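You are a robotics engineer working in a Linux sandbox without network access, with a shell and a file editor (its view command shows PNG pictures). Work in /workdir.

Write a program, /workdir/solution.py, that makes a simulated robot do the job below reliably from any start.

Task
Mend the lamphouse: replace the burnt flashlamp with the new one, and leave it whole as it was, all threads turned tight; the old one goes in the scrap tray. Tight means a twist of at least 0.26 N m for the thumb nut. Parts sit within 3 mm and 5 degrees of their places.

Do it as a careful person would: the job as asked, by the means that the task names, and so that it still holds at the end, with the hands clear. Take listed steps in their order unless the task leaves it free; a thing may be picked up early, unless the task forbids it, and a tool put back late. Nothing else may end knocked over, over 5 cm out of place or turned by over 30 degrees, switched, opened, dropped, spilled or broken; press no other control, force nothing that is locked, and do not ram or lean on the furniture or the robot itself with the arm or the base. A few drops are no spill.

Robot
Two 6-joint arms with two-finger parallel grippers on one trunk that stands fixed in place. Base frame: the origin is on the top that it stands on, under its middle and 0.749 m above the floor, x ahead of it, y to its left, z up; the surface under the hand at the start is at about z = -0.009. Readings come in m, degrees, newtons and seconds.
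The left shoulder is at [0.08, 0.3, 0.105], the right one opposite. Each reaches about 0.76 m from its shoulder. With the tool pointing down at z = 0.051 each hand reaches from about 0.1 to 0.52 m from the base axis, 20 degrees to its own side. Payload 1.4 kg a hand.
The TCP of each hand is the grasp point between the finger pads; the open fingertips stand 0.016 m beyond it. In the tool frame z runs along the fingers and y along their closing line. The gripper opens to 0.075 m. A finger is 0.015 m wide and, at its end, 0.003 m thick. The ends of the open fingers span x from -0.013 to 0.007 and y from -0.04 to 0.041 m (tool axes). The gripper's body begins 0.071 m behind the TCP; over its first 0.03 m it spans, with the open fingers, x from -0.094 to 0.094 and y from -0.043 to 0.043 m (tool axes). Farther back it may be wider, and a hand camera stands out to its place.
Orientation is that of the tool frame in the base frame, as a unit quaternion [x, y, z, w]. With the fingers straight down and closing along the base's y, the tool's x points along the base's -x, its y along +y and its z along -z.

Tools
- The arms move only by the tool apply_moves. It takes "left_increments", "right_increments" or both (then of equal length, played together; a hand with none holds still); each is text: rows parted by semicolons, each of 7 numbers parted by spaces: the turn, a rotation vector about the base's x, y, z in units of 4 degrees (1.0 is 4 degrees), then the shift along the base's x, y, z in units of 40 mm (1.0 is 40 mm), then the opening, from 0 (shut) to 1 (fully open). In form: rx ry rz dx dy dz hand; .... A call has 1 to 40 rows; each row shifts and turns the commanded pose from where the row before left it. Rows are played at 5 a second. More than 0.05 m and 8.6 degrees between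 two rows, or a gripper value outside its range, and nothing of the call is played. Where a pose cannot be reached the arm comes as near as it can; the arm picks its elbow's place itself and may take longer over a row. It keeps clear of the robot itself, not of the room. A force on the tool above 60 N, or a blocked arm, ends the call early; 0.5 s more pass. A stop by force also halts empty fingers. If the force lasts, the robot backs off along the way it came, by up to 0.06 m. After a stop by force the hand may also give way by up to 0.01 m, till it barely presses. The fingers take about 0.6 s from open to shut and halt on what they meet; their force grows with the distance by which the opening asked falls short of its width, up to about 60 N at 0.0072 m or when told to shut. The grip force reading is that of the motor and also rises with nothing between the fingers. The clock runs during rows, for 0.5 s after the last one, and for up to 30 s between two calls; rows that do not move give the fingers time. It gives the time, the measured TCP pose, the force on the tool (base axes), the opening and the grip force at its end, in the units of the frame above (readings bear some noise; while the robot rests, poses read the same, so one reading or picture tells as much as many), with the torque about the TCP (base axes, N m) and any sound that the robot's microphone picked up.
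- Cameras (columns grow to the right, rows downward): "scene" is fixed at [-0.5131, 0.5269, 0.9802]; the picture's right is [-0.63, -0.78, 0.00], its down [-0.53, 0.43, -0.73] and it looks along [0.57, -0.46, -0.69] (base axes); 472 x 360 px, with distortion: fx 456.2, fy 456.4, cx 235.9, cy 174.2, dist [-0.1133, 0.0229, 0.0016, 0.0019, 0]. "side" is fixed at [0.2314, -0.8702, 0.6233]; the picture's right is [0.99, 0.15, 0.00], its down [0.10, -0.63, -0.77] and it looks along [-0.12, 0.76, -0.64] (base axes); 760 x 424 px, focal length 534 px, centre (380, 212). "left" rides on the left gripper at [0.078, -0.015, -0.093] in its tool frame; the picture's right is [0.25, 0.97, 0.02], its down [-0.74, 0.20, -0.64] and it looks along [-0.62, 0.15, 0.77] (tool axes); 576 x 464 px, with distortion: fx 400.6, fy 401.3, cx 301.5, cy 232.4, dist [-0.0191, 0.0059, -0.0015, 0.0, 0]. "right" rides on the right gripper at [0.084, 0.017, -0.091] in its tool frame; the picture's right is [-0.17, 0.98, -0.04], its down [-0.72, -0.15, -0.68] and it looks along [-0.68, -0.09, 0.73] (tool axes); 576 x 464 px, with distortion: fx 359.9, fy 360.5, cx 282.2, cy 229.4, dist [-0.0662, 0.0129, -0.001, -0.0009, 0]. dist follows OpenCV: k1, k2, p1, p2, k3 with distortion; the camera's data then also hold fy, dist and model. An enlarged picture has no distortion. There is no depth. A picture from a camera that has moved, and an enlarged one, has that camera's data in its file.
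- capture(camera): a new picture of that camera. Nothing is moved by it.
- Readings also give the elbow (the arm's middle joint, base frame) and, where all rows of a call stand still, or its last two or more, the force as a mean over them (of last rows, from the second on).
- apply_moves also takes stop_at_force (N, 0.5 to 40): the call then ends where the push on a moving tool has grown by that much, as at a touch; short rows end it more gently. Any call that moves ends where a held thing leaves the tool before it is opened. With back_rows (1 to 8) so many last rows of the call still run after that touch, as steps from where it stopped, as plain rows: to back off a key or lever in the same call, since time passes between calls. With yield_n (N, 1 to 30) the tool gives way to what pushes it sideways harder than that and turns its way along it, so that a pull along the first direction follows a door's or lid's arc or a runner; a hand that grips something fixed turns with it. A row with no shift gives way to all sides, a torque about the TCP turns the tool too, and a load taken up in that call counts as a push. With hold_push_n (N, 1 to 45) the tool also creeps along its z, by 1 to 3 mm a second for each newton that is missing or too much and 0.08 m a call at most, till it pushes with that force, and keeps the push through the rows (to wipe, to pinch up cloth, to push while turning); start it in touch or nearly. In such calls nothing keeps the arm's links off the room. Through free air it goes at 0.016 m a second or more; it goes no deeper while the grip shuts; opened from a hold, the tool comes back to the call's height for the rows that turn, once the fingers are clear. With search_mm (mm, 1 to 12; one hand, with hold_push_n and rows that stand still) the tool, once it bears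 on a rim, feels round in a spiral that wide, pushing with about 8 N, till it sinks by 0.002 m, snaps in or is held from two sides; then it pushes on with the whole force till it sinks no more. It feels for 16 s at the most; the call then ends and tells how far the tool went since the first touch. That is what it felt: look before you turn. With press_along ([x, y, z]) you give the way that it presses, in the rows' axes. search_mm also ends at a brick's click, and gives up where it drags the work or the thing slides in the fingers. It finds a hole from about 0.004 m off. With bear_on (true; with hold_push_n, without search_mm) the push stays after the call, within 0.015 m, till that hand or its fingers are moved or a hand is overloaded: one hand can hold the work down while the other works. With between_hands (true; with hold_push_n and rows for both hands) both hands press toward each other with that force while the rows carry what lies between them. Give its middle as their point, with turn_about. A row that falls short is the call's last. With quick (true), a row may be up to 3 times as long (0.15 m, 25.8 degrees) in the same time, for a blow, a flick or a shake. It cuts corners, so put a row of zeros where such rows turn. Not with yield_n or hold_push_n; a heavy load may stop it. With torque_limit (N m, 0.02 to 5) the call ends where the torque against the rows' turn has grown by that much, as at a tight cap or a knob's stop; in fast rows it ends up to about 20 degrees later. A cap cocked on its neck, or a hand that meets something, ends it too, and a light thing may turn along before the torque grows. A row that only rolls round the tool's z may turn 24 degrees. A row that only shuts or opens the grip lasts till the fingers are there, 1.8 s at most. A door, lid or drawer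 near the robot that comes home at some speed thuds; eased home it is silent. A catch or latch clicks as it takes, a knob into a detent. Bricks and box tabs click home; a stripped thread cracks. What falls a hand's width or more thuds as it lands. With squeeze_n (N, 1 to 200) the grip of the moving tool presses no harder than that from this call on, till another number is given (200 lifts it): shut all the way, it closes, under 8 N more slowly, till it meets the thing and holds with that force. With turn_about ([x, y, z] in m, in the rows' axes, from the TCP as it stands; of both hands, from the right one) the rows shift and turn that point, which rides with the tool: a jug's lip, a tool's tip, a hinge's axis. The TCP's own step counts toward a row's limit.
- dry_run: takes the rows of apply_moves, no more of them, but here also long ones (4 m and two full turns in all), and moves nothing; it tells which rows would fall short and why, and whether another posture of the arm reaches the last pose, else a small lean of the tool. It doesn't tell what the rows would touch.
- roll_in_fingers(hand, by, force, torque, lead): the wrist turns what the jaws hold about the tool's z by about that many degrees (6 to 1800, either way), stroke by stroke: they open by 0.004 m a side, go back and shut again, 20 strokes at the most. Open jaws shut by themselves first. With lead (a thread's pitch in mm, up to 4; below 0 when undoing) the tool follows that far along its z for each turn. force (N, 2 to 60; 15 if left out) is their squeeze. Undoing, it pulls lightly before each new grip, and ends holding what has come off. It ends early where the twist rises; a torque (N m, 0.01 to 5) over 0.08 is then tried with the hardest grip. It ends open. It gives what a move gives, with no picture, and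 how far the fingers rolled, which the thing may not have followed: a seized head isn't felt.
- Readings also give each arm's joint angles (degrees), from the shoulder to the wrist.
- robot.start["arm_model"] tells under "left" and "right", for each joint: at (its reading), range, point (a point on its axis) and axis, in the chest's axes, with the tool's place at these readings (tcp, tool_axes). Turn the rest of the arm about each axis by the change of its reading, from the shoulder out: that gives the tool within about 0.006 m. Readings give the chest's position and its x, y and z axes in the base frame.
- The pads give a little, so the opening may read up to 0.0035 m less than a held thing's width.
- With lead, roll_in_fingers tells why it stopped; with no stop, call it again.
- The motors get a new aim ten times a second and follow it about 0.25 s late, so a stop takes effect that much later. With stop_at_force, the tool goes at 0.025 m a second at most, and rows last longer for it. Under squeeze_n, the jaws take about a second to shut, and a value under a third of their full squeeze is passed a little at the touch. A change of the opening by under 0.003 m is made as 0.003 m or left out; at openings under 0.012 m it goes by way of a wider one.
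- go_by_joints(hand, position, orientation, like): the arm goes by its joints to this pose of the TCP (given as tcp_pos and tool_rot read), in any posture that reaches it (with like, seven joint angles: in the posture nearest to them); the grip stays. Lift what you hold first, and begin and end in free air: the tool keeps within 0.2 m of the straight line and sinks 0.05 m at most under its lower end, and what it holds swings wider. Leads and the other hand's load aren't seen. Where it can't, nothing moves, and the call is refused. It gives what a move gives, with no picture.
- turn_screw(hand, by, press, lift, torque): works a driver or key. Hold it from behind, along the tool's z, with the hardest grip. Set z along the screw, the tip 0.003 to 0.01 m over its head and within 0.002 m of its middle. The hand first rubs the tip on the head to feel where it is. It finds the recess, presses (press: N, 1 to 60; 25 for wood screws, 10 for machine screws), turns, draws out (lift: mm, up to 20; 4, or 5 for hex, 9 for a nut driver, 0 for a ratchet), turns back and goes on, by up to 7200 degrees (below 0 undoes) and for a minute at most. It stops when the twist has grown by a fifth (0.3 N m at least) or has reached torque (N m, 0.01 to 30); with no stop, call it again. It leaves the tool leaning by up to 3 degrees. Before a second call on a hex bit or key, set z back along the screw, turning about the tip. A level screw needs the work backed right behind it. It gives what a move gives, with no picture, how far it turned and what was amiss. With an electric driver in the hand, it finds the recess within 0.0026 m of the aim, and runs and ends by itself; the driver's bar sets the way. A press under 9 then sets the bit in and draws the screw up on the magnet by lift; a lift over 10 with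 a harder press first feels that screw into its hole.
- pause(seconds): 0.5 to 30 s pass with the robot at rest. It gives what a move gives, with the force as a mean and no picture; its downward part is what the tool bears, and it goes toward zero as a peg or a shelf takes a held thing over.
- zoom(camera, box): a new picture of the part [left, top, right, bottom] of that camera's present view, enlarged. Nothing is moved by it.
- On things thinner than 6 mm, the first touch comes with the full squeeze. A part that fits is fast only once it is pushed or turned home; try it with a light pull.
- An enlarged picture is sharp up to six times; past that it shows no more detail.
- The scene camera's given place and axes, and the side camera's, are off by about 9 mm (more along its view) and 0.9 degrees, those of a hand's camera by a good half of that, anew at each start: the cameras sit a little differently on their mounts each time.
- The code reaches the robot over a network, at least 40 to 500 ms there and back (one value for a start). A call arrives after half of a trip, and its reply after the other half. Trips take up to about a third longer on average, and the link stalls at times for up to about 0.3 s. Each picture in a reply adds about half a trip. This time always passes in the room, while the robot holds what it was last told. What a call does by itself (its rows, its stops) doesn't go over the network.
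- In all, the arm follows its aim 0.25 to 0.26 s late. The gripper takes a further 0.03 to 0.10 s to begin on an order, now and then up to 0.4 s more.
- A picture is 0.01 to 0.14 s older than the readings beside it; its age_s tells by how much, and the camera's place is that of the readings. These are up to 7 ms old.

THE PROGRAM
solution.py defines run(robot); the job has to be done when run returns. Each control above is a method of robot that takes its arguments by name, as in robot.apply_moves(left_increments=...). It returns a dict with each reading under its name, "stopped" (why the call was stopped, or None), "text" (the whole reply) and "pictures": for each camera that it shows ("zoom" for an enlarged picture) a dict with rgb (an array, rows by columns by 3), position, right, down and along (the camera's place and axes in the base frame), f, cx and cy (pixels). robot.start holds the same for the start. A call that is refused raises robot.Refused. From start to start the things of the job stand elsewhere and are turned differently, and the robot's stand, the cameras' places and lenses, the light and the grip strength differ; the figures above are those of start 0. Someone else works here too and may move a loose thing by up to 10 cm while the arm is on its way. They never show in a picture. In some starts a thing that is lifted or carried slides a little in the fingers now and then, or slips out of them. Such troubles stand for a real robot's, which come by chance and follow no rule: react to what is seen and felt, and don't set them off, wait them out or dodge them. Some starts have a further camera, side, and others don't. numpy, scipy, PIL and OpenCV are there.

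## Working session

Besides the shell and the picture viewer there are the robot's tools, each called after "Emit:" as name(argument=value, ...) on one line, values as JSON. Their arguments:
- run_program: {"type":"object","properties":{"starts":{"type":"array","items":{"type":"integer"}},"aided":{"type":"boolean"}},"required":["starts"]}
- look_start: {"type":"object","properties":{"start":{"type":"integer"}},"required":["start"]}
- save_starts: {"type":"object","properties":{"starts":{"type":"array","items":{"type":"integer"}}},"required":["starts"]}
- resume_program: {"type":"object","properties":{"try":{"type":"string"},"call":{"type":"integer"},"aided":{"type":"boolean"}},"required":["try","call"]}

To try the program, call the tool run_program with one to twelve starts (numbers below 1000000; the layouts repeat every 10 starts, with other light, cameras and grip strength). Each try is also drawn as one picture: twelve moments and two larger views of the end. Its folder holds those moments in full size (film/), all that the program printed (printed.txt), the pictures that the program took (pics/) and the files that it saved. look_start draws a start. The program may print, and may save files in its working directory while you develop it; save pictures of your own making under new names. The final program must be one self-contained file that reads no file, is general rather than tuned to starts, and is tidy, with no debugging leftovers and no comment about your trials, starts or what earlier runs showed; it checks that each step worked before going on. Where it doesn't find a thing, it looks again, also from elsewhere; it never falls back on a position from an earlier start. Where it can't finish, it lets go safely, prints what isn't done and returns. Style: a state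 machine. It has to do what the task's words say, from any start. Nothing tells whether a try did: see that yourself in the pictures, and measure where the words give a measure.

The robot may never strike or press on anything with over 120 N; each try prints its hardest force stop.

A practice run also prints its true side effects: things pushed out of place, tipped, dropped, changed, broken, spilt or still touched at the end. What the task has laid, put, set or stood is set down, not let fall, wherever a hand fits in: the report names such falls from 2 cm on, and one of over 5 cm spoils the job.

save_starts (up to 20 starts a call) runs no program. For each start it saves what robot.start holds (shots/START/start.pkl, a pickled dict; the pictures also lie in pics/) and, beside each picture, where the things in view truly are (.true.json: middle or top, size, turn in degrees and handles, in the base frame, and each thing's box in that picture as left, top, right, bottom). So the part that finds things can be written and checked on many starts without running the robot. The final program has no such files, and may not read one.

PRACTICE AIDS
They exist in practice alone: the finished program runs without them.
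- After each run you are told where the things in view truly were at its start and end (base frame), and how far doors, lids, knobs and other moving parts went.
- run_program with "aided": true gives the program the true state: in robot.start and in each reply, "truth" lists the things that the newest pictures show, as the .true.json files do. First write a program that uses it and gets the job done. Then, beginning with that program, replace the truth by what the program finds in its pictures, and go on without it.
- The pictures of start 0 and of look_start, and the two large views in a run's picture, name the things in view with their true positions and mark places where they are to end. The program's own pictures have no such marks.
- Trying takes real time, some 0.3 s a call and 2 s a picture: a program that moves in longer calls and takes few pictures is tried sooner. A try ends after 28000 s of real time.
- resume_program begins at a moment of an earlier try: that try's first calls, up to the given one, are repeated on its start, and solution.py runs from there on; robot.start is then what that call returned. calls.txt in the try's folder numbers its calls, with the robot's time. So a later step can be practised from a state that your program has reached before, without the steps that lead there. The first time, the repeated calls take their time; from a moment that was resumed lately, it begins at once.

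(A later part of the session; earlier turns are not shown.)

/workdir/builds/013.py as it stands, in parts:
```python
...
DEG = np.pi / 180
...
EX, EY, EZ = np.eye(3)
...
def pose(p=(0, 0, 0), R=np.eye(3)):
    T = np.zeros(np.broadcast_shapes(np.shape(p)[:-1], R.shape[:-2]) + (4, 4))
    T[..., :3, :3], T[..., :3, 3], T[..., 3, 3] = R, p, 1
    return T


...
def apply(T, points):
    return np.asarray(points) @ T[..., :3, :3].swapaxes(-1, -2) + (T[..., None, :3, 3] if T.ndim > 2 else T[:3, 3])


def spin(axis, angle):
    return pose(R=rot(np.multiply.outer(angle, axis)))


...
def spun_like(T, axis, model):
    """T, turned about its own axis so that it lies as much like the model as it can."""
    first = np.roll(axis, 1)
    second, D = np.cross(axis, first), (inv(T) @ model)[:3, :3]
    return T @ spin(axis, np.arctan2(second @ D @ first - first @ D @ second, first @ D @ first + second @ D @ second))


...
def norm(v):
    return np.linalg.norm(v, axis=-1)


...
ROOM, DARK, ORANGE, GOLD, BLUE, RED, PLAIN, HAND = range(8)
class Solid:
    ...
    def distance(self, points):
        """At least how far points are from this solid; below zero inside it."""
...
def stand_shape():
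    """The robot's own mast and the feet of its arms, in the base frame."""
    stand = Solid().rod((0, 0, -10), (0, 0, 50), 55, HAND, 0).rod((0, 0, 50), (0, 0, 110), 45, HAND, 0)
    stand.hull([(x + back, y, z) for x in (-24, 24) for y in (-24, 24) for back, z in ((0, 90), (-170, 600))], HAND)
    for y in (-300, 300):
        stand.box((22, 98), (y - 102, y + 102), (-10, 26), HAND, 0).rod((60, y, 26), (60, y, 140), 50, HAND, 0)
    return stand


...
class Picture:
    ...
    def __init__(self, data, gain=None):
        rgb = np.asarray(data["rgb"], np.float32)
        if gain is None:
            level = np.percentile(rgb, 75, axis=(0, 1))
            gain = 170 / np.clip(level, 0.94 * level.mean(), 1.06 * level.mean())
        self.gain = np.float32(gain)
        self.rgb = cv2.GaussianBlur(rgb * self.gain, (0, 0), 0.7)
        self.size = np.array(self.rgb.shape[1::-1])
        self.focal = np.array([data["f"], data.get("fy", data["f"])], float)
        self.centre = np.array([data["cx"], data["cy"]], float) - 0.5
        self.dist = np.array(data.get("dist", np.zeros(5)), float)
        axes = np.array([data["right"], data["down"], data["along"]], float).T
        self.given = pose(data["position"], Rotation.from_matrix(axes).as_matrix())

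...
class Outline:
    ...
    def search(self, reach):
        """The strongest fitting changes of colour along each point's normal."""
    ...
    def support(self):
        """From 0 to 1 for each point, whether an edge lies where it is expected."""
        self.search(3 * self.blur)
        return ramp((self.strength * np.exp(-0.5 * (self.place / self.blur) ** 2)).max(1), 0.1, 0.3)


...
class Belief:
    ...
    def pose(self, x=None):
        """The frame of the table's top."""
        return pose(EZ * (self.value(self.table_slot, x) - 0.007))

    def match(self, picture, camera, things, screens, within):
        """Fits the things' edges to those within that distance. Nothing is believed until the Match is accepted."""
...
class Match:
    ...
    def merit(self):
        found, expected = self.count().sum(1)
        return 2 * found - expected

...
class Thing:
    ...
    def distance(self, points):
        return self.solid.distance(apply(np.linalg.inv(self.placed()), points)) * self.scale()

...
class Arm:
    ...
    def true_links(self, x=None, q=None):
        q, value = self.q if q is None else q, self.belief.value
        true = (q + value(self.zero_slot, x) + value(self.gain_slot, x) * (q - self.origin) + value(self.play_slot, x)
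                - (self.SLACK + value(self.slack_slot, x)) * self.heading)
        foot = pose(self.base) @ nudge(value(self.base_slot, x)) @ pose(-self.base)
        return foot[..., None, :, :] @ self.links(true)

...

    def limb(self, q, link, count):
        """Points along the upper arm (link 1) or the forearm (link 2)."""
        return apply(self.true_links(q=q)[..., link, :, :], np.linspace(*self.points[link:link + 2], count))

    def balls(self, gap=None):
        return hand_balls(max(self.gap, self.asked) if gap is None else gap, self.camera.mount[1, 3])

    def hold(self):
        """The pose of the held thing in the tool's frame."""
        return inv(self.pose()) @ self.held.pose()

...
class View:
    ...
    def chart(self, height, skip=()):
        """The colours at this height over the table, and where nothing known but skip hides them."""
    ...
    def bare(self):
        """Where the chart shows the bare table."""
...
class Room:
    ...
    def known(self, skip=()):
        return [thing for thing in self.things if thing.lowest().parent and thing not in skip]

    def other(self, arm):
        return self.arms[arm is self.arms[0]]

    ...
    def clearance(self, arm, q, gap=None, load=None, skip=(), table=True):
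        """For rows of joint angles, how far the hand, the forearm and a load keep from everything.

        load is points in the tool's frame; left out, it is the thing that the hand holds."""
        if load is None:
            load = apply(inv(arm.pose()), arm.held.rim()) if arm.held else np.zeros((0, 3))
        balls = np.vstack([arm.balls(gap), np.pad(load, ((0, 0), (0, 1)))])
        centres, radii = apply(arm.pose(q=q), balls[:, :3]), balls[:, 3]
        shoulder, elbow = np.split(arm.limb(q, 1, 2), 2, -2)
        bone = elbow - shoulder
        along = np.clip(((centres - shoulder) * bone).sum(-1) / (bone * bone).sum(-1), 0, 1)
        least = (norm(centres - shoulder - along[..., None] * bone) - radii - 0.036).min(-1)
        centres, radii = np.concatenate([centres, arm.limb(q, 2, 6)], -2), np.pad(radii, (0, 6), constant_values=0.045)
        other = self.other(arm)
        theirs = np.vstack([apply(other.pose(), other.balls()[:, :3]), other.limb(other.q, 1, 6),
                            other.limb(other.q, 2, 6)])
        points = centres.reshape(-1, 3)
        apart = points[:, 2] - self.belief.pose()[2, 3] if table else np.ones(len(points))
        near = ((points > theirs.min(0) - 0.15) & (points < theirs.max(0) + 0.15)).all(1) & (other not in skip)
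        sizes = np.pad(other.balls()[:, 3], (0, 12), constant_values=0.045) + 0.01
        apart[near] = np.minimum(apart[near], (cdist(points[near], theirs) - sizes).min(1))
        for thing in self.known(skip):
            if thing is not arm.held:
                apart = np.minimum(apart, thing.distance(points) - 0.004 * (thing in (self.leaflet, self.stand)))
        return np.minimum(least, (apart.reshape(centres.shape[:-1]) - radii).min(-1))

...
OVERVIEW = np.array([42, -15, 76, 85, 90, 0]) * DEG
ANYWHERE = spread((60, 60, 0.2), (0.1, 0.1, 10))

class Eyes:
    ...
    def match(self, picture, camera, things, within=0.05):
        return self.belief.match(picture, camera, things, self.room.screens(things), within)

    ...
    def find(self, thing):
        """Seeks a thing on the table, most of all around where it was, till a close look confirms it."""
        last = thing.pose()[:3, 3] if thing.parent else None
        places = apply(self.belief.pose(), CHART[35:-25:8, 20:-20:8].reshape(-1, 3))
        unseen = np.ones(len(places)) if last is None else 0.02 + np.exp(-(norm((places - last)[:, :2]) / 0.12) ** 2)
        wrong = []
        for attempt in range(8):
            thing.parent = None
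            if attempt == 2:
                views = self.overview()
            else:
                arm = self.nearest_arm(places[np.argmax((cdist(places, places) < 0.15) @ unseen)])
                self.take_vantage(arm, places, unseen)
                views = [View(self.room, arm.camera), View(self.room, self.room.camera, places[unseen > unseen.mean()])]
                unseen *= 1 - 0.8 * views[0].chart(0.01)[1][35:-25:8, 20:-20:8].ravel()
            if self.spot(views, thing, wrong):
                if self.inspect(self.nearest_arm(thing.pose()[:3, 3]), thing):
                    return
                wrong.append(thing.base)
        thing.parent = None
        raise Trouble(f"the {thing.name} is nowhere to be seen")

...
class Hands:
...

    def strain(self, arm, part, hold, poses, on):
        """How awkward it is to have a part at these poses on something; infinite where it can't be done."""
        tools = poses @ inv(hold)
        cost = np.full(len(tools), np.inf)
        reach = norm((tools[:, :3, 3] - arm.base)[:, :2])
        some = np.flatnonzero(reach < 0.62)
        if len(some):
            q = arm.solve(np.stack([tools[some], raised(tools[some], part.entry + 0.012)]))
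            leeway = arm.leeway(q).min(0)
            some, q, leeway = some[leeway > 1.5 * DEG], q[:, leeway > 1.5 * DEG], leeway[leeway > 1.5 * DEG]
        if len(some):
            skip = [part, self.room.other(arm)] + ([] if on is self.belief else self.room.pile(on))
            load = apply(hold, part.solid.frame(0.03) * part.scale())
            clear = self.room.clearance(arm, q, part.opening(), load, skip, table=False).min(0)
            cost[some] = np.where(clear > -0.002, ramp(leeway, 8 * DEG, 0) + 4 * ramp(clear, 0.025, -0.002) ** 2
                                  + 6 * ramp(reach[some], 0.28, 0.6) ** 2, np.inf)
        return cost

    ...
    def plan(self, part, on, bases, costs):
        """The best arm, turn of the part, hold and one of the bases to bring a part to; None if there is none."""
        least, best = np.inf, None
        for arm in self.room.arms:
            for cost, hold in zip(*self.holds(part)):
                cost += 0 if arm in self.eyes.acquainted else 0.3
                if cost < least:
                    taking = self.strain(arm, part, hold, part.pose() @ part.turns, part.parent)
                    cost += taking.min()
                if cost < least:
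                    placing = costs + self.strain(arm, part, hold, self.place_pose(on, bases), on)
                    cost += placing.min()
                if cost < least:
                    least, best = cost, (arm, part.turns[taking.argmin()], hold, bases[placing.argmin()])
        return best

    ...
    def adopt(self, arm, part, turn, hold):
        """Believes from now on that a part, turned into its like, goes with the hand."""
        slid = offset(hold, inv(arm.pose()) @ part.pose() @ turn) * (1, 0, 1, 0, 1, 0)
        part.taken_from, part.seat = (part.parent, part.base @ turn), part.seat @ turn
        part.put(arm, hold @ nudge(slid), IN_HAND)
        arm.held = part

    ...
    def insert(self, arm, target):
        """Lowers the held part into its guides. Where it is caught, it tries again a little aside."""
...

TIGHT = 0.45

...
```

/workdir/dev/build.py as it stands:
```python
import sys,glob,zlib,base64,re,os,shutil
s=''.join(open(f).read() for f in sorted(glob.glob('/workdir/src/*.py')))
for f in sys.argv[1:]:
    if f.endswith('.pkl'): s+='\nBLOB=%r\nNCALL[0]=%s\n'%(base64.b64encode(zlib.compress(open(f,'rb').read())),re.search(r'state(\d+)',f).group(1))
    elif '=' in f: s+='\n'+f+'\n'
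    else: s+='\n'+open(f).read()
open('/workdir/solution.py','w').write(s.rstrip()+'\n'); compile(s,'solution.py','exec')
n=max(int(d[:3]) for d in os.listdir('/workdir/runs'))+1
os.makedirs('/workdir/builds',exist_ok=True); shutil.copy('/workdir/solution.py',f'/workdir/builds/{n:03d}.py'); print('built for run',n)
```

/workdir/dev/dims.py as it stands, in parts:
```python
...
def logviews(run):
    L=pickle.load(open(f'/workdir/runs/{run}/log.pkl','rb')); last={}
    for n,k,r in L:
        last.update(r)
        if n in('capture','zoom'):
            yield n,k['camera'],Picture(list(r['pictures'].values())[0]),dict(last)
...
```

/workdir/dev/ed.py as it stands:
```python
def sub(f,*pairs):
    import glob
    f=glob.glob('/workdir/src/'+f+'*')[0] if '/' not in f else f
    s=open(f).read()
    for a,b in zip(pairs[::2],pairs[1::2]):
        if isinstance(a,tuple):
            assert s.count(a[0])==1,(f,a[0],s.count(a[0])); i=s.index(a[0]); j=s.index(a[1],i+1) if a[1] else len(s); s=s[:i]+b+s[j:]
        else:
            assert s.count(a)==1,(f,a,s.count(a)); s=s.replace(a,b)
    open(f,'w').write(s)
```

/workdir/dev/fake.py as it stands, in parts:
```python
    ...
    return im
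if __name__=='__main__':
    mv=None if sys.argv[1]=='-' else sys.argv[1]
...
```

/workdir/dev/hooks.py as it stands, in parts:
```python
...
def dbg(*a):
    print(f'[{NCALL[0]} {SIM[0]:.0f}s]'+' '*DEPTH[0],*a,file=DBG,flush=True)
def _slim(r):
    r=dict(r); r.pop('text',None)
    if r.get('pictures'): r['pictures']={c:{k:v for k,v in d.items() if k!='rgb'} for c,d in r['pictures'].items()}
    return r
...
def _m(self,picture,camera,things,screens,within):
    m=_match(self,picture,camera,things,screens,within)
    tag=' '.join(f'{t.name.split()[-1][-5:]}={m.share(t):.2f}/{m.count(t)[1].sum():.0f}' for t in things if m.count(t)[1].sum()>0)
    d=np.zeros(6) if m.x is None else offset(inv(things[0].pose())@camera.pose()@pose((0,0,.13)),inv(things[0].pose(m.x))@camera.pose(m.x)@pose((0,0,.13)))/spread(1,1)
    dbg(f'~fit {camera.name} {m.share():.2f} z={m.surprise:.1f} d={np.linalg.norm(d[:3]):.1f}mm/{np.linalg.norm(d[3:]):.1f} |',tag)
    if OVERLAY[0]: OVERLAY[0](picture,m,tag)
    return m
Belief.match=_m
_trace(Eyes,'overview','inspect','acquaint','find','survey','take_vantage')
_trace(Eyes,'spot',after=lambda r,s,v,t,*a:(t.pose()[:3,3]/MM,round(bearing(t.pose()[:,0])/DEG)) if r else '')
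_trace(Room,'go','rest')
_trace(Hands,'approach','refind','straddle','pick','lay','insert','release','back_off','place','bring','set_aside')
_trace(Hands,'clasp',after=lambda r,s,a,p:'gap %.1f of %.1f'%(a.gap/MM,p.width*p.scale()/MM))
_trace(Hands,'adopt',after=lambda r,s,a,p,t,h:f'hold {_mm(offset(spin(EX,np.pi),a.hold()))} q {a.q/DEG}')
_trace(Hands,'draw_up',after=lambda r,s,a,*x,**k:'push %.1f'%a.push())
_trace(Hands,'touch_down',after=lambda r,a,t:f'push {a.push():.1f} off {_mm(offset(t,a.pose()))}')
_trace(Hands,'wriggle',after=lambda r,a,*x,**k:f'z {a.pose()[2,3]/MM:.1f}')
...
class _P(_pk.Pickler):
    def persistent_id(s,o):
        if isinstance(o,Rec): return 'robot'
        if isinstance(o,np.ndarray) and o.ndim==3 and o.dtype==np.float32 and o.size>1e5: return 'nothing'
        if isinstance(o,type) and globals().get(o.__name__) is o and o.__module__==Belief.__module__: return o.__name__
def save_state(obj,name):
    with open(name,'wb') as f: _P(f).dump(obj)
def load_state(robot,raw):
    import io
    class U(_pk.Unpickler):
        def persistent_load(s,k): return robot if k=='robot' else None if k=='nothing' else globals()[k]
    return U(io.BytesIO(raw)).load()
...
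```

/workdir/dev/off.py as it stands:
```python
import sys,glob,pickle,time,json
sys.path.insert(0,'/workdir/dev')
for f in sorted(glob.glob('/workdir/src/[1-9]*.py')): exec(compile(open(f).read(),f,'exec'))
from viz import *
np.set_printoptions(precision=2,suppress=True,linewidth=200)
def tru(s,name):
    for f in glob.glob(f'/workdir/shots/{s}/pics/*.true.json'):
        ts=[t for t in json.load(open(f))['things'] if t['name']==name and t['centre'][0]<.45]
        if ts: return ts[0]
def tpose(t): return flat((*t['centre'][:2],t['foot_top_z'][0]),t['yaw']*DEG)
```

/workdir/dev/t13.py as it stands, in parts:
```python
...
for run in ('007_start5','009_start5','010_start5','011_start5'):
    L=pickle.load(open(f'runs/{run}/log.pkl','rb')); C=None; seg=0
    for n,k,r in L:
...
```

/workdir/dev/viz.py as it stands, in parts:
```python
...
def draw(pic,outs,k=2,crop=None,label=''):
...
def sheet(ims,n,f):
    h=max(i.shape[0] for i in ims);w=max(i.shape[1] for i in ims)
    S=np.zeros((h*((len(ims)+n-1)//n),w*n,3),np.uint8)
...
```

View /workdir/view/m.png

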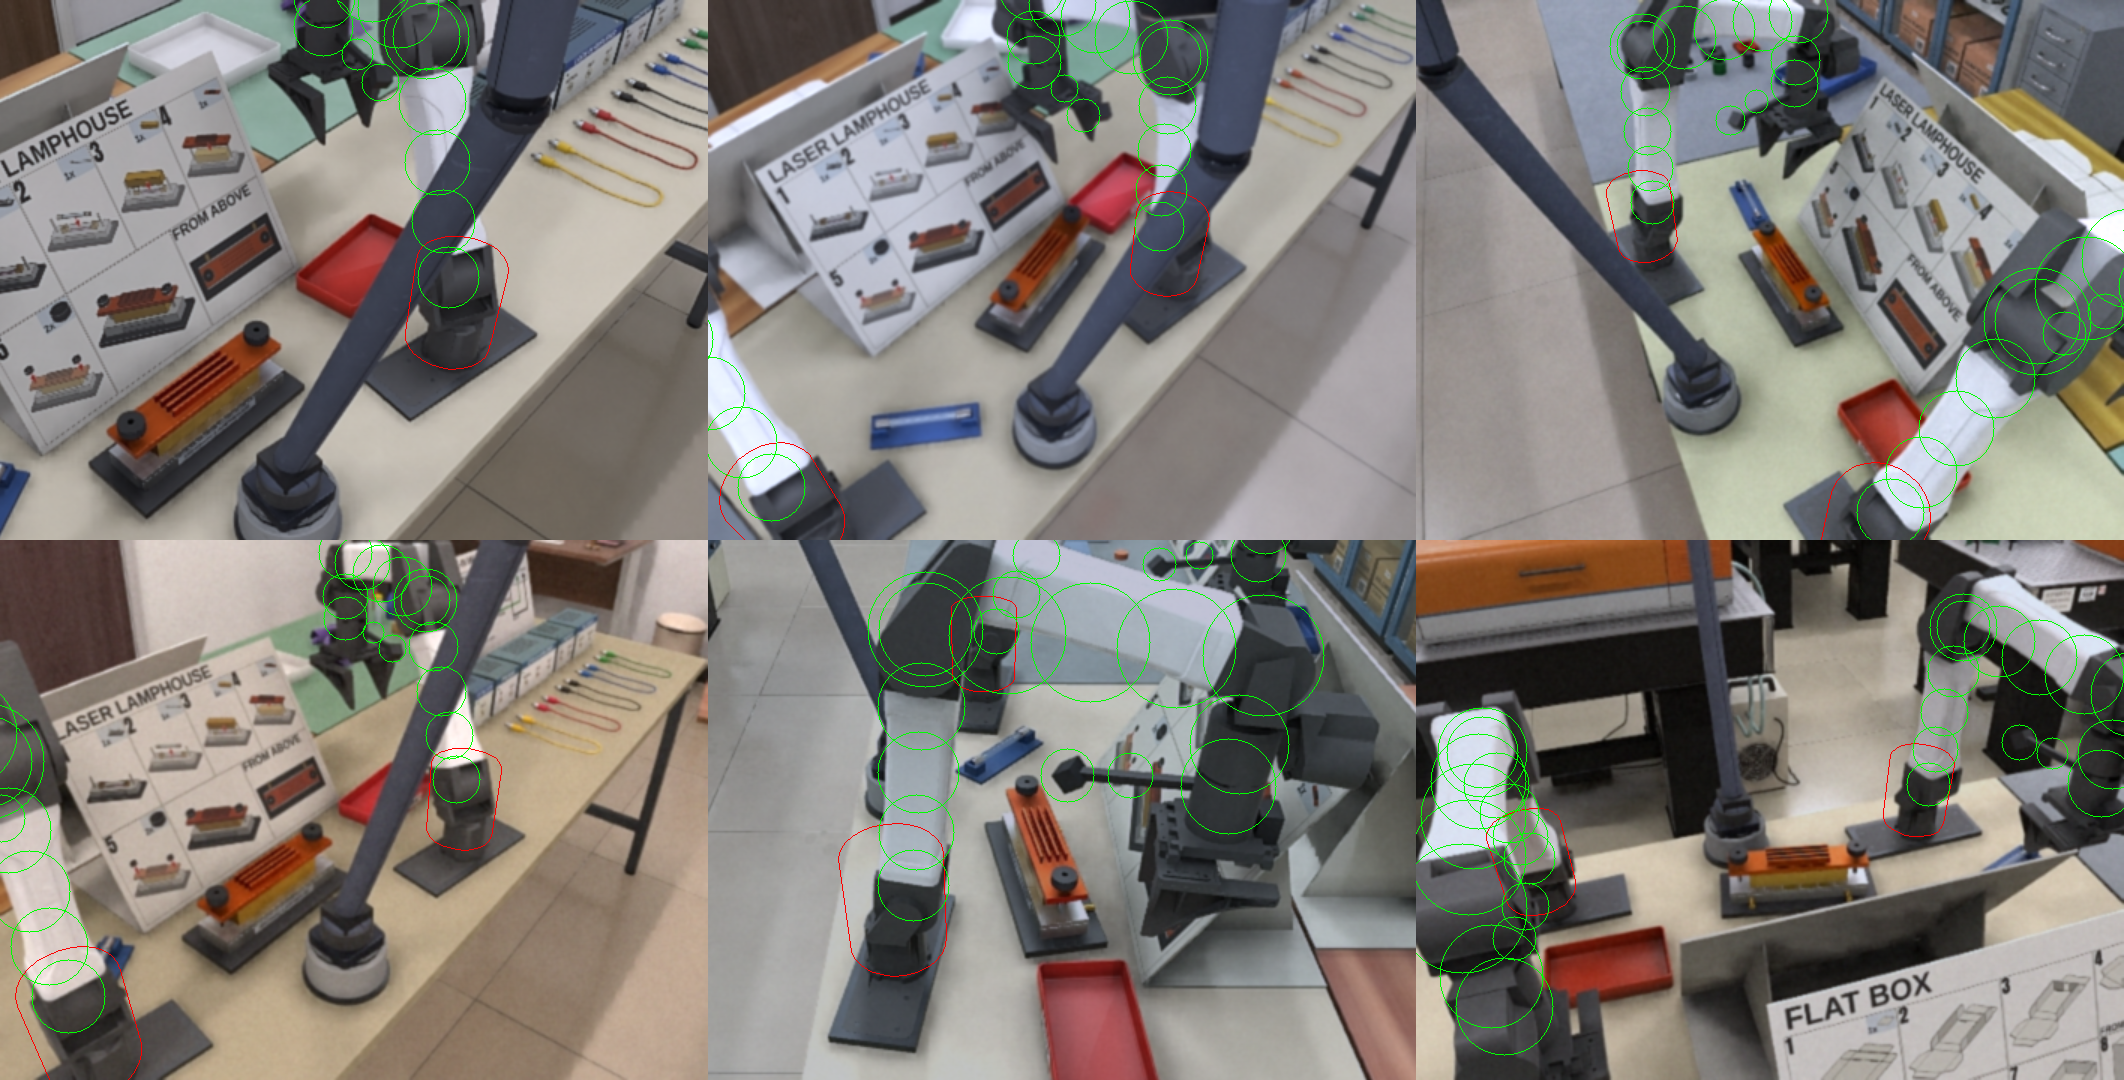

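```bash
cd /workdir && cat > dev/pics.py <<'E'
# python3 dev/pics.py run ncols call... : montage of the program's pictures by my call number
import sys,glob,pickle,json,re,numpy as np,cv2
sys.path.insert(0,'/workdir/dev')
def load(run):
    run=glob.glob(f'/workdir/runs/{run}')[0]; L=pickle.load(open(run+'/log.pkl','rb'))
    fs=sorted(glob.glob(run+'/pics/*.png'),key=lambda f:int(re.search(r'/(\d+)_[a-z]+\.png',f).group(1)))
    js=[json.load(open(f[:-3]+'json')) for f in fs]; k=0; first=int(re.match(r'\[(\d+)',open(run+'/dbg.txt').read()).group(1)); n0=0 if first<=5 else first; files={}
    for n,(name,kw,r) in enumerate(L):
        for c,d in (r.get('pictures') or {}).items():
            if not n: continue
            j=next((j for j in range(k,len(fs)) if fs[j].endswith(c+'.png') and np.allclose(js[j]['position'],d['position']) and js[j]['cx']==d['cx'] and js[j].get('age_s')==d.get('age_s')),None)
            if j is not None: files[n+n0]=fs[j]; k=j+1
    return run,L,files,n0
if __name__=='__main__':
    from viz import sheet
    run,L,files,n0=load(sys.argv[1]); ims=[]
    for n in map(int,sys.argv[3:]):
        n=min(files,key=lambda m:abs(m-n)); im=cv2.imread(files[n])[:,:,::-1].copy(); im=cv2.resize(im,(576,464)) if im.shape[1]>600 else im; cv2.putText(im,str(n),(3,14),0,.5,(255,255,0)); ims.append(im)
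    sheet(ims,int(sys.argv[2]),'/workdir/view/m.png')
E
cat > dev/replay.py <<'E'
# python3 dev/replay.py run ncols call... : replays the run's own build offline, draws the last fit of each call
import os; os.environ['DBG']='/tmp/dbg.txt'
from pics import *
from viz import *
class Done(BaseException): pass
class Replay:
    class Refused(Exception): pass
    def __init__(s,L,files,n0,n,last): s.L,s.files,s.n0,s.n,s.end=L,files,n0,n,last; s.start=L[n-n0][2]
    def __getattr__(s,name):
        if name.startswith('__'): raise AttributeError(name)
        def f(**kw):
            s.n+=1
            if s.n>s.end or s.n-s.n0>=len(s.L): raise Done
            nm,k,r=s.L[s.n-s.n0]; assert nm==name,(s.n,nm,name)
            if 'refused' in r: raise s.Refused(r['refused'])
            r=dict(r)
            if r.get('pictures'): r['pictures']={c:dict(d,rgb=cv2.imread(s.files[s.n])[:,:,::-1]) for c,d in r['pictures'].items()}
            return r
        return f
def replay(run,first,last,overlay=None,new=False):
    run,L,files,n0=load(run); G={'__name__':'solution'}
    src=''.join(open(f).read() for f in sorted(glob.glob('/workdir/src/*.py'))+['/workdir/dev/hooks.py']) if new else open('/workdir/builds/%s.py'%os.path.basename(run)[:3]).read()
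    exec(compile(src,'build','exec'),G)
    st=max(n for n in (int(re.search(r'state(\d+)',f).group(1)) for f in glob.glob(run+'/state*.pkl')) if n<first)
    rb=G['Rec'](Replay(L,files,n0,st,last)); G['NCALL'][0]=st; job=G['load_state'](rb,open(f'{run}/state{st}.pkl','rb').read())
    if overlay: G['OVERLAY'][0]=lambda p,m,tag: overlay(G['NCALL'][0],p,m,tag)
    try: job.run()
    except Done: pass
    return G,job
if __name__=='__main__':
    want=list(map(int,sys.argv[3:])); got={}
    def ov(n,p,m,tag):
        if n in want and m.x is not None:
            key=list(m.tally)[0].name; d=got.setdefault((n,id(p)),{})
            if key not in d or m.merit()>d[key][3]+3: d[key]=(p,m.lines,tag,m.merit())
    replay(sys.argv[1],min(want),max(want),ov,bool(os.environ.get('NEW')))
    k=float(os.environ.get('K',1))
    sheet([draw(list(d.values())[0][0],[l for v in d.values() for l in v[1]],k*576/list(d.values())[0][0].size[0],label=f'{n} '+' '.join(v[2] for v in d.values())) for (n,_),d in got.items()],int(sys.argv[2]),'/workdir/view/m.png')
E
python3 dev/replay.py 013_start5 3 18 298 330 343 362 487; diff <(grep fit /tmp/dbg.txt | tail -3) <(grep -E "^\[48[57]" runs/013_start5/dbg.txt)
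```

```text
While trying to undo the first thumb nut: the left hand can't reach.
1,3c1,2
< [111 159s]   ~fit left 0.74 z=0.4 d=0.2mm/0.2 | house=0.67/53 hood=0.95/5 plate=0.69/47 nut=0.92/27
< [111 159s]   ~fit left 0.74 z=0.4 d=0.2mm/0.2 | house=0.67/53 hood=0.95/5 plate=0.69/47 nut=0.92/27
< [119 172s]   ~fit left 0.76 z=1.0 d=0.4mm/0.2 | house=0.68/53 hood=0.93/5 plate=0.72/47 nut=0.97/26
---
> [485 644s]    ~fit left 0.76 z=1.0 d=0.3mm/0.1 | house=0.53/37 plate=0.93/33 nut=0.97/23
> [487 646s]   ~fit left 0.77 z=1.2 d=0.4mm/0.1 | house=0.51/37 plate=0.94/36 nut=0.98/26Traceback (most recent call last):
  File "/workdir/dev/replay.py", line 36, in <module>
    replay(sys.argv[1],min(want),max(want),ov,bool(os.environ.get('NEW')))
    ~~~~~~^^^^^^^^^^^^^^^^^^^^^^^^^^^^^^^^^^^^^^^^^^^^^^^^^^^^^^^^^^^^^^^^
  File "/workdir/dev/replay.py", line 27, in replay
    try: job.run()
         ~~~~~~~^^
  File "build", line 1981, in run
  File "build", line 2087, in _s
  File "build", line 1972, in step
  File "build", line 1959, in recover
  File "build", line 2030, in w
  File "build", line 1707, in back_off
  File "build", line 984, in follow
  File "build", line 940, in play
  File "build", line 2007, in f
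  File "/workdir/dev/replay.py", line 14, in f
    nm,k,r=s.L[s.n-s.n0]; assert nm==name,(s.n,nm,name)
                                 ^^^^^^^^
AssertionError: (130, 'capture', 'apply_moves')
```

View /workdir/view/m.png

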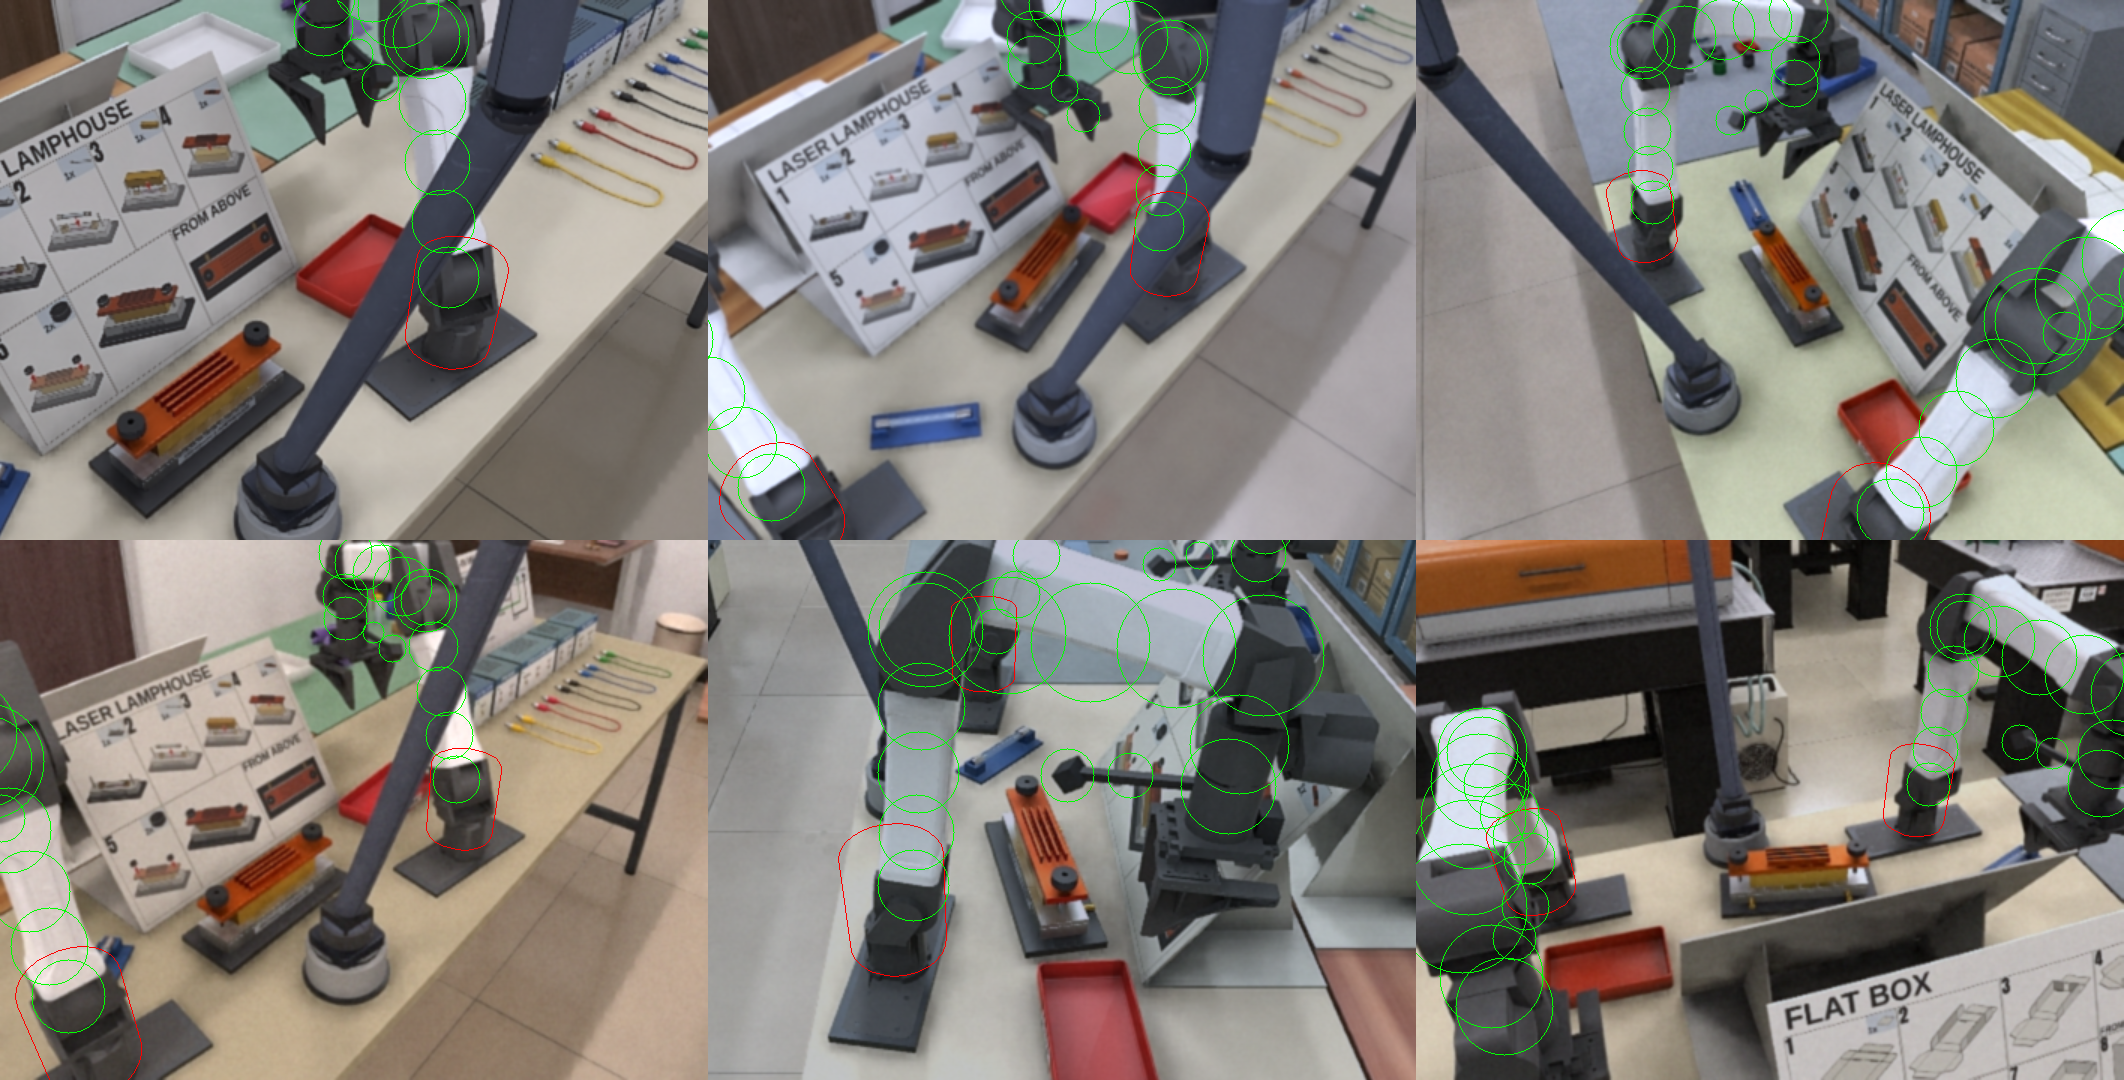

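```bash
cd /workdir && rm view/m.png && cat > /tmp/e.py <<'E'
exec(open('/workdir/dev/ed.py').read())
sub('/workdir/dev/replay.py',"    replay(sys.argv[1],min(want),max(want),ov,bool(os.environ.get('NEW')))\n","""    if os.path.exists('/workdir/view/m.png'): os.remove('/workdir/view/m.png')
    allw=want
    for w in allw:
        want=[w]
        try: replay(sys.argv[1],w,w,ov,bool(os.environ.get('NEW')))
        except AssertionError as e: print('diverged',e)
""")
sub('/workdir/dev/hooks.py',"    if OVERLAY[0]: OVERLAY[0](picture,m,tag)\n","""    if OVERLAY[0]: OVERLAY[0](picture,m,tag)
    elif m.x is not None and not _os.environ.get('DBG'):
        d=picture.__dict__.setdefault('fits',{}); key=things[0].name
        if key not in d or m.merit()>d[key][0]+3:
            d[key]=(m.merit(),[(o.pixels,o.support()) for o in m.lines if o.count],tag); im=np.clip(picture.rgb,0,255).astype(np.uint8)
            for _,ls,_ in d.values():
                for px,su in ls:
                    for p,v in zip(px,su): cv2.circle(im,tuple(int(round(x*8)) for x in p),6,(0,255,0) if v>0.2 else (255,0,255),-1,cv2.LINE_AA,3)
            cv2.putText(im,f'{NCALL[0]} '+' '.join(v[2] for v in d.values()),(3,12),0,0.38,(255,255,0),1)
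            _os.makedirs('o',exist_ok=True); cv2.imwrite(f'o{NCALL[0]:04d}{camera.name[0]}.jpg',im[:,:,::-1],[cv2.IMWRITE_JPEG_QUALITY,85])
""".replace("_os.makedirs('o',exist_ok=True); ",""))
E
python3 /tmp/e.py; python3 dev/replay.py 013_start5 3 18 298 330 343 && ls view/m.png
```

```text
view/m.png
```

View /workdir/view/m.png

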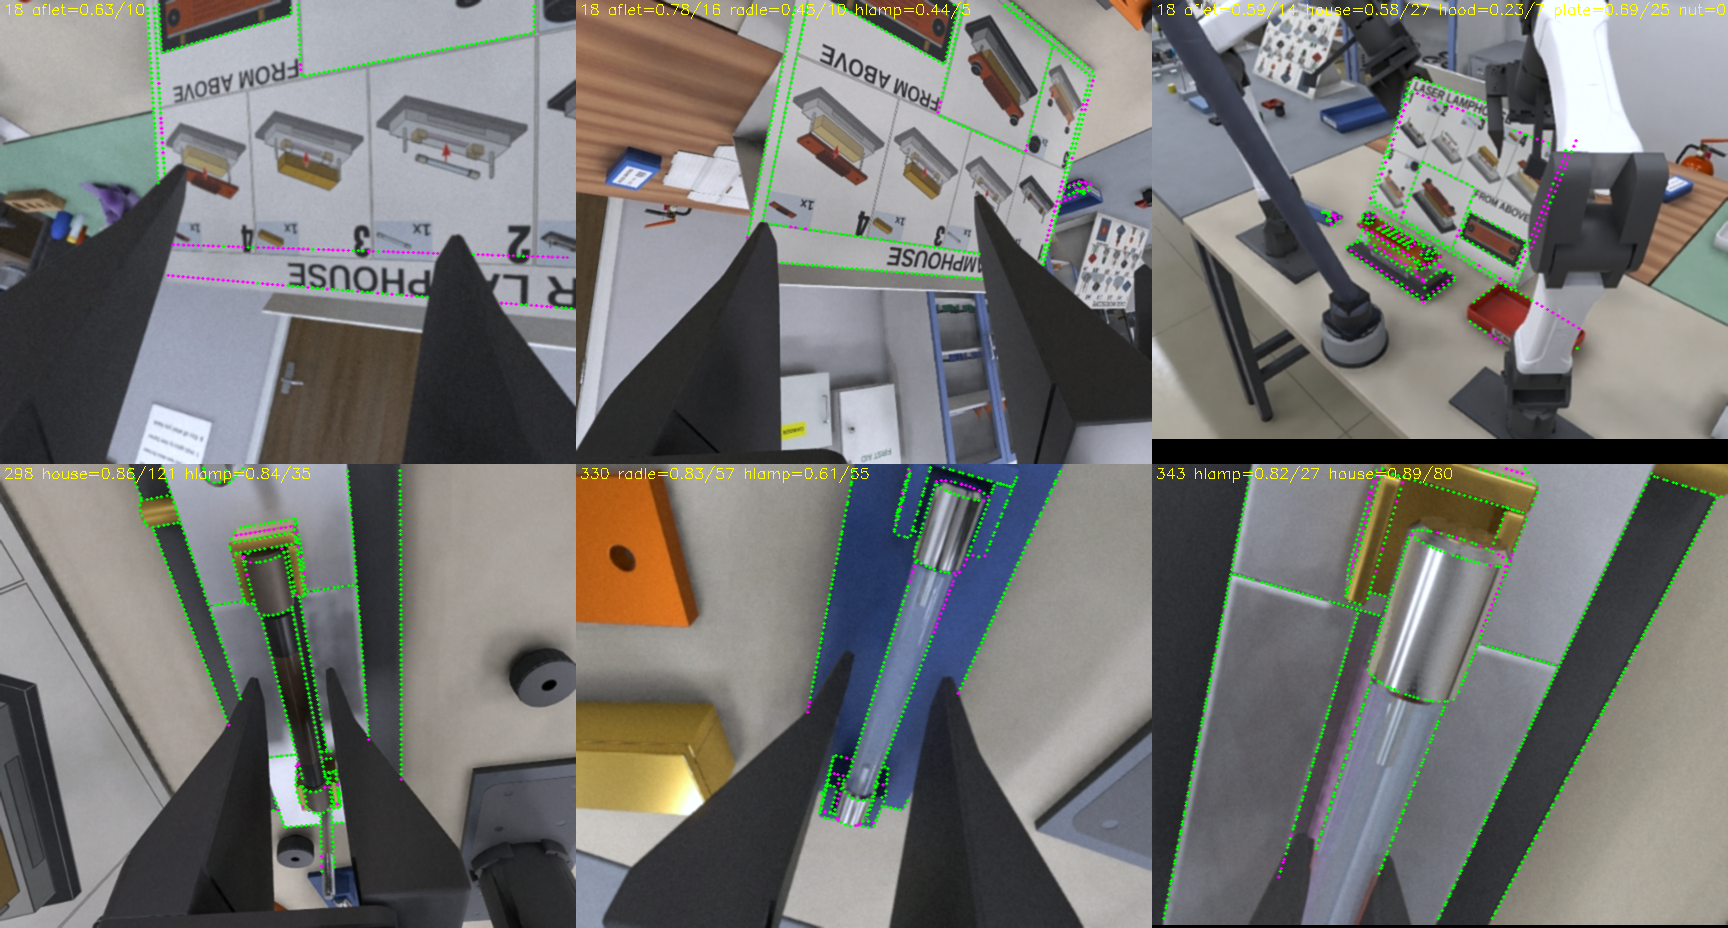

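```bash
cd /workdir && cat > /tmp/e.py <<'E'
exec(open('/workdir/dev/ed.py').read())
sub('25','(60, y, 140), 50, HAND, 0)','(60, y, 140), 42, HAND, 0)')
sub('50',('    def limb(self, q, link, count):','    def balls('),'''    def limb(self, q, link, count):
        """Points along the upper arm (link 1) or the forearm (link 2)."""
        return apply(self.true_links(q=q)[..., link, :, :], np.linspace(*self.points[link:link + 2], count))

    def forearm(self, q):
        """The centres of balls that cover the forearm and the wrist's motor."""
        motor = self.points[4:5] + 0.002 * self.axes[4] * np.sign(self.axes[4] @ (self.points[4] - self.base))
        return np.concatenate([self.limb(q, 2, 6), apply(self.true_links(q=q)[..., 3, :, :], motor)], -2)

'''.replace("self.points[4:5] + 0.002 * self.axes[4] * np.sign(self.axes[4] @ (self.points[4] - self.base))","apply(self.true_links(q=q)[..., 3, :, :], self.points[4:5])").replace("apply(self.true_links(q=q)[..., 3, :, :], motor)","motor"))
sub('60','np.concatenate([centres, arm.limb(q, 2, 6)], -2), np.pad(radii, (0, 6), constant_values=0.045)','np.concatenate([centres, arm.forearm(q)], -2), np.pad(radii, (0, 7), constant_values=0.045)',
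'''other.limb(other.q, 1, 6),
                            other.limb(other.q, 2, 6)])''','''other.limb(other.q, 1, 6),
                            other.forearm(other.q)])''','(0, 12), constant','(0, 13), constant')
sub('70',"""        unseen = np.ones(len(places)) if last is None else 0.02 + np.exp(-(norm((places - last)[:, :2]) / 0.12) ** 2)
""","""        if last is None:
            unseen = (1.1 - self.bare[SPARSE].ravel()) * np.exp(-((places[:, 0] - 0.2) / 0.12) ** 2)
            unseen *= np.min([other.distance(places) for other in self.room.known()], 0) > 0.02
        else:
            unseen = 0.02 + np.exp(-(norm((places - last)[:, :2]) / 0.12) ** 2)
""","CHART[35:-25:8, 20:-20:8]","CHART[SPARSE]","chart(0.01)[1][35:-25:8, 20:-20:8]","chart(0.01)[1][SPARSE]",
"ANYWHERE =","SPARSE = np.s_[35:-25:8, 35:-35:8]\nANYWHERE =")
sub('80',"""                    taking = self.strain(arm, part, hold, part.pose() @ part.turns, part.parent)
""","""                    taking = tolls + self.strain(arm, part, hold, part.pose() @ turns, part.parent)
""","part.turns[taking.argmin()]","turns[taking.argmin()]","""        least, best = np.inf, None
        for arm""","""        least, best = np.inf, None
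        tolls, turns = self.likenesses(part)
        for arm""","    def strain(self",'''    def likenesses(self, part):
        """Costs and turns that leave a part as it lies. A lamp in pockets can be taken from aside, too."""
        pocketed = part in (self.room.old_lamp, self.room.new_lamp) and part.parent in (self.room.cradle, self.room.body)
        rolls = np.array([0, -8, 8, -16, 16] if pocketed else [0]) * DEG
        return np.repeat(3 * np.abs(rolls), len(part.turns)), np.vstack(part.turns @ spin(EX, rolls)[:, None])

    def strain(self''',"(part.parent, part.base @ turn), part.seat @ turn","(part.parent, part.base), part.seat @ spun_like(pose(), EZ, turn)",
"TIGHT = 0.45","TIGHT = 0.42")
E
python3 /tmp/e.py; python3 dev/fake.py - 2 12 0 1 3 7 8 2>&1 | cut -c1-330
```

```text
2 None 2 ok sim 723s cpu 29s clear 6 rows 998 strokeL245 strokeR250 plate:L0 hood:R0 route right c=6 rows=32 2.3s hlamp:R0 hlamp:L0 hood:R0 plate:L0 nut:L0 nut:R0
12 None 12 ok sim 715s cpu 24s clear 10 rows 961 strokeL245 strokeR250 plate:L0 hood:R0 route right c=11 rows=31 2.0s hlamp:R0 hlamp:L0 hood:R0 plate:L0 nut:L0 nut:R0
0 None 0 ok sim 701s cpu 25s clear 12 rows 891 strokeL215 strokeR250 plate:R0 hood:R0 hlamp:R0 hlamp:L-8 hood:R0 plate:R0 nut:L0 route left c=23 rows=32 2.1s nut:R0
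1 None 1 ok sim 653s cpu 18s clear 11 rows 696 strokeL260 strokeL255 plate:L0 hood:L0 hlamp:L0 hlamp:L0 hood:L0 plate:L0 nut:L0 nut:L0
3 None 3 ok sim 701s cpu 25s clear 6 rows 897 strokeL260 strokeL245 plate:L0 hood:R-8 hlamp:R-8 hlamp:L0 hood:R-8 plate:L0 nut:L0 nut:R0
7 None 7 ok sim 690s cpu 22s clear 4 rows 751 strokeL255 strokeL185 plate:L-8 hood:L0 hlamp:R0 hlamp:L0 hood:L0 plate:L-8 route left c=19 rows=29 2.0s nut:L0 nut:L0
8 None 8 ok sim 670s cpu 20s clear 8 rows 737 strokeL245 strokeL235 plate:L0 hood:L0 hlamp:R0 hlamp:L8 hood:L0 plate:L0 nut:L0 nut:L0
```

```bash
cd /workdir && grep -n -A4 "def forearm" src/50_arm.py && python3 dev/build.py dev/hooks.py Job.TRIES=3
```

```text
107:    def forearm(self, q):
108-        """The centres of balls that cover the forearm and the wrist's motor."""
109-        motor = apply(self.true_links(q=q)[..., 3, :, :], self.points[4:5])
110-        return np.concatenate([self.limb(q, 2, 6), motor], -2)
111-
built for run 14
```

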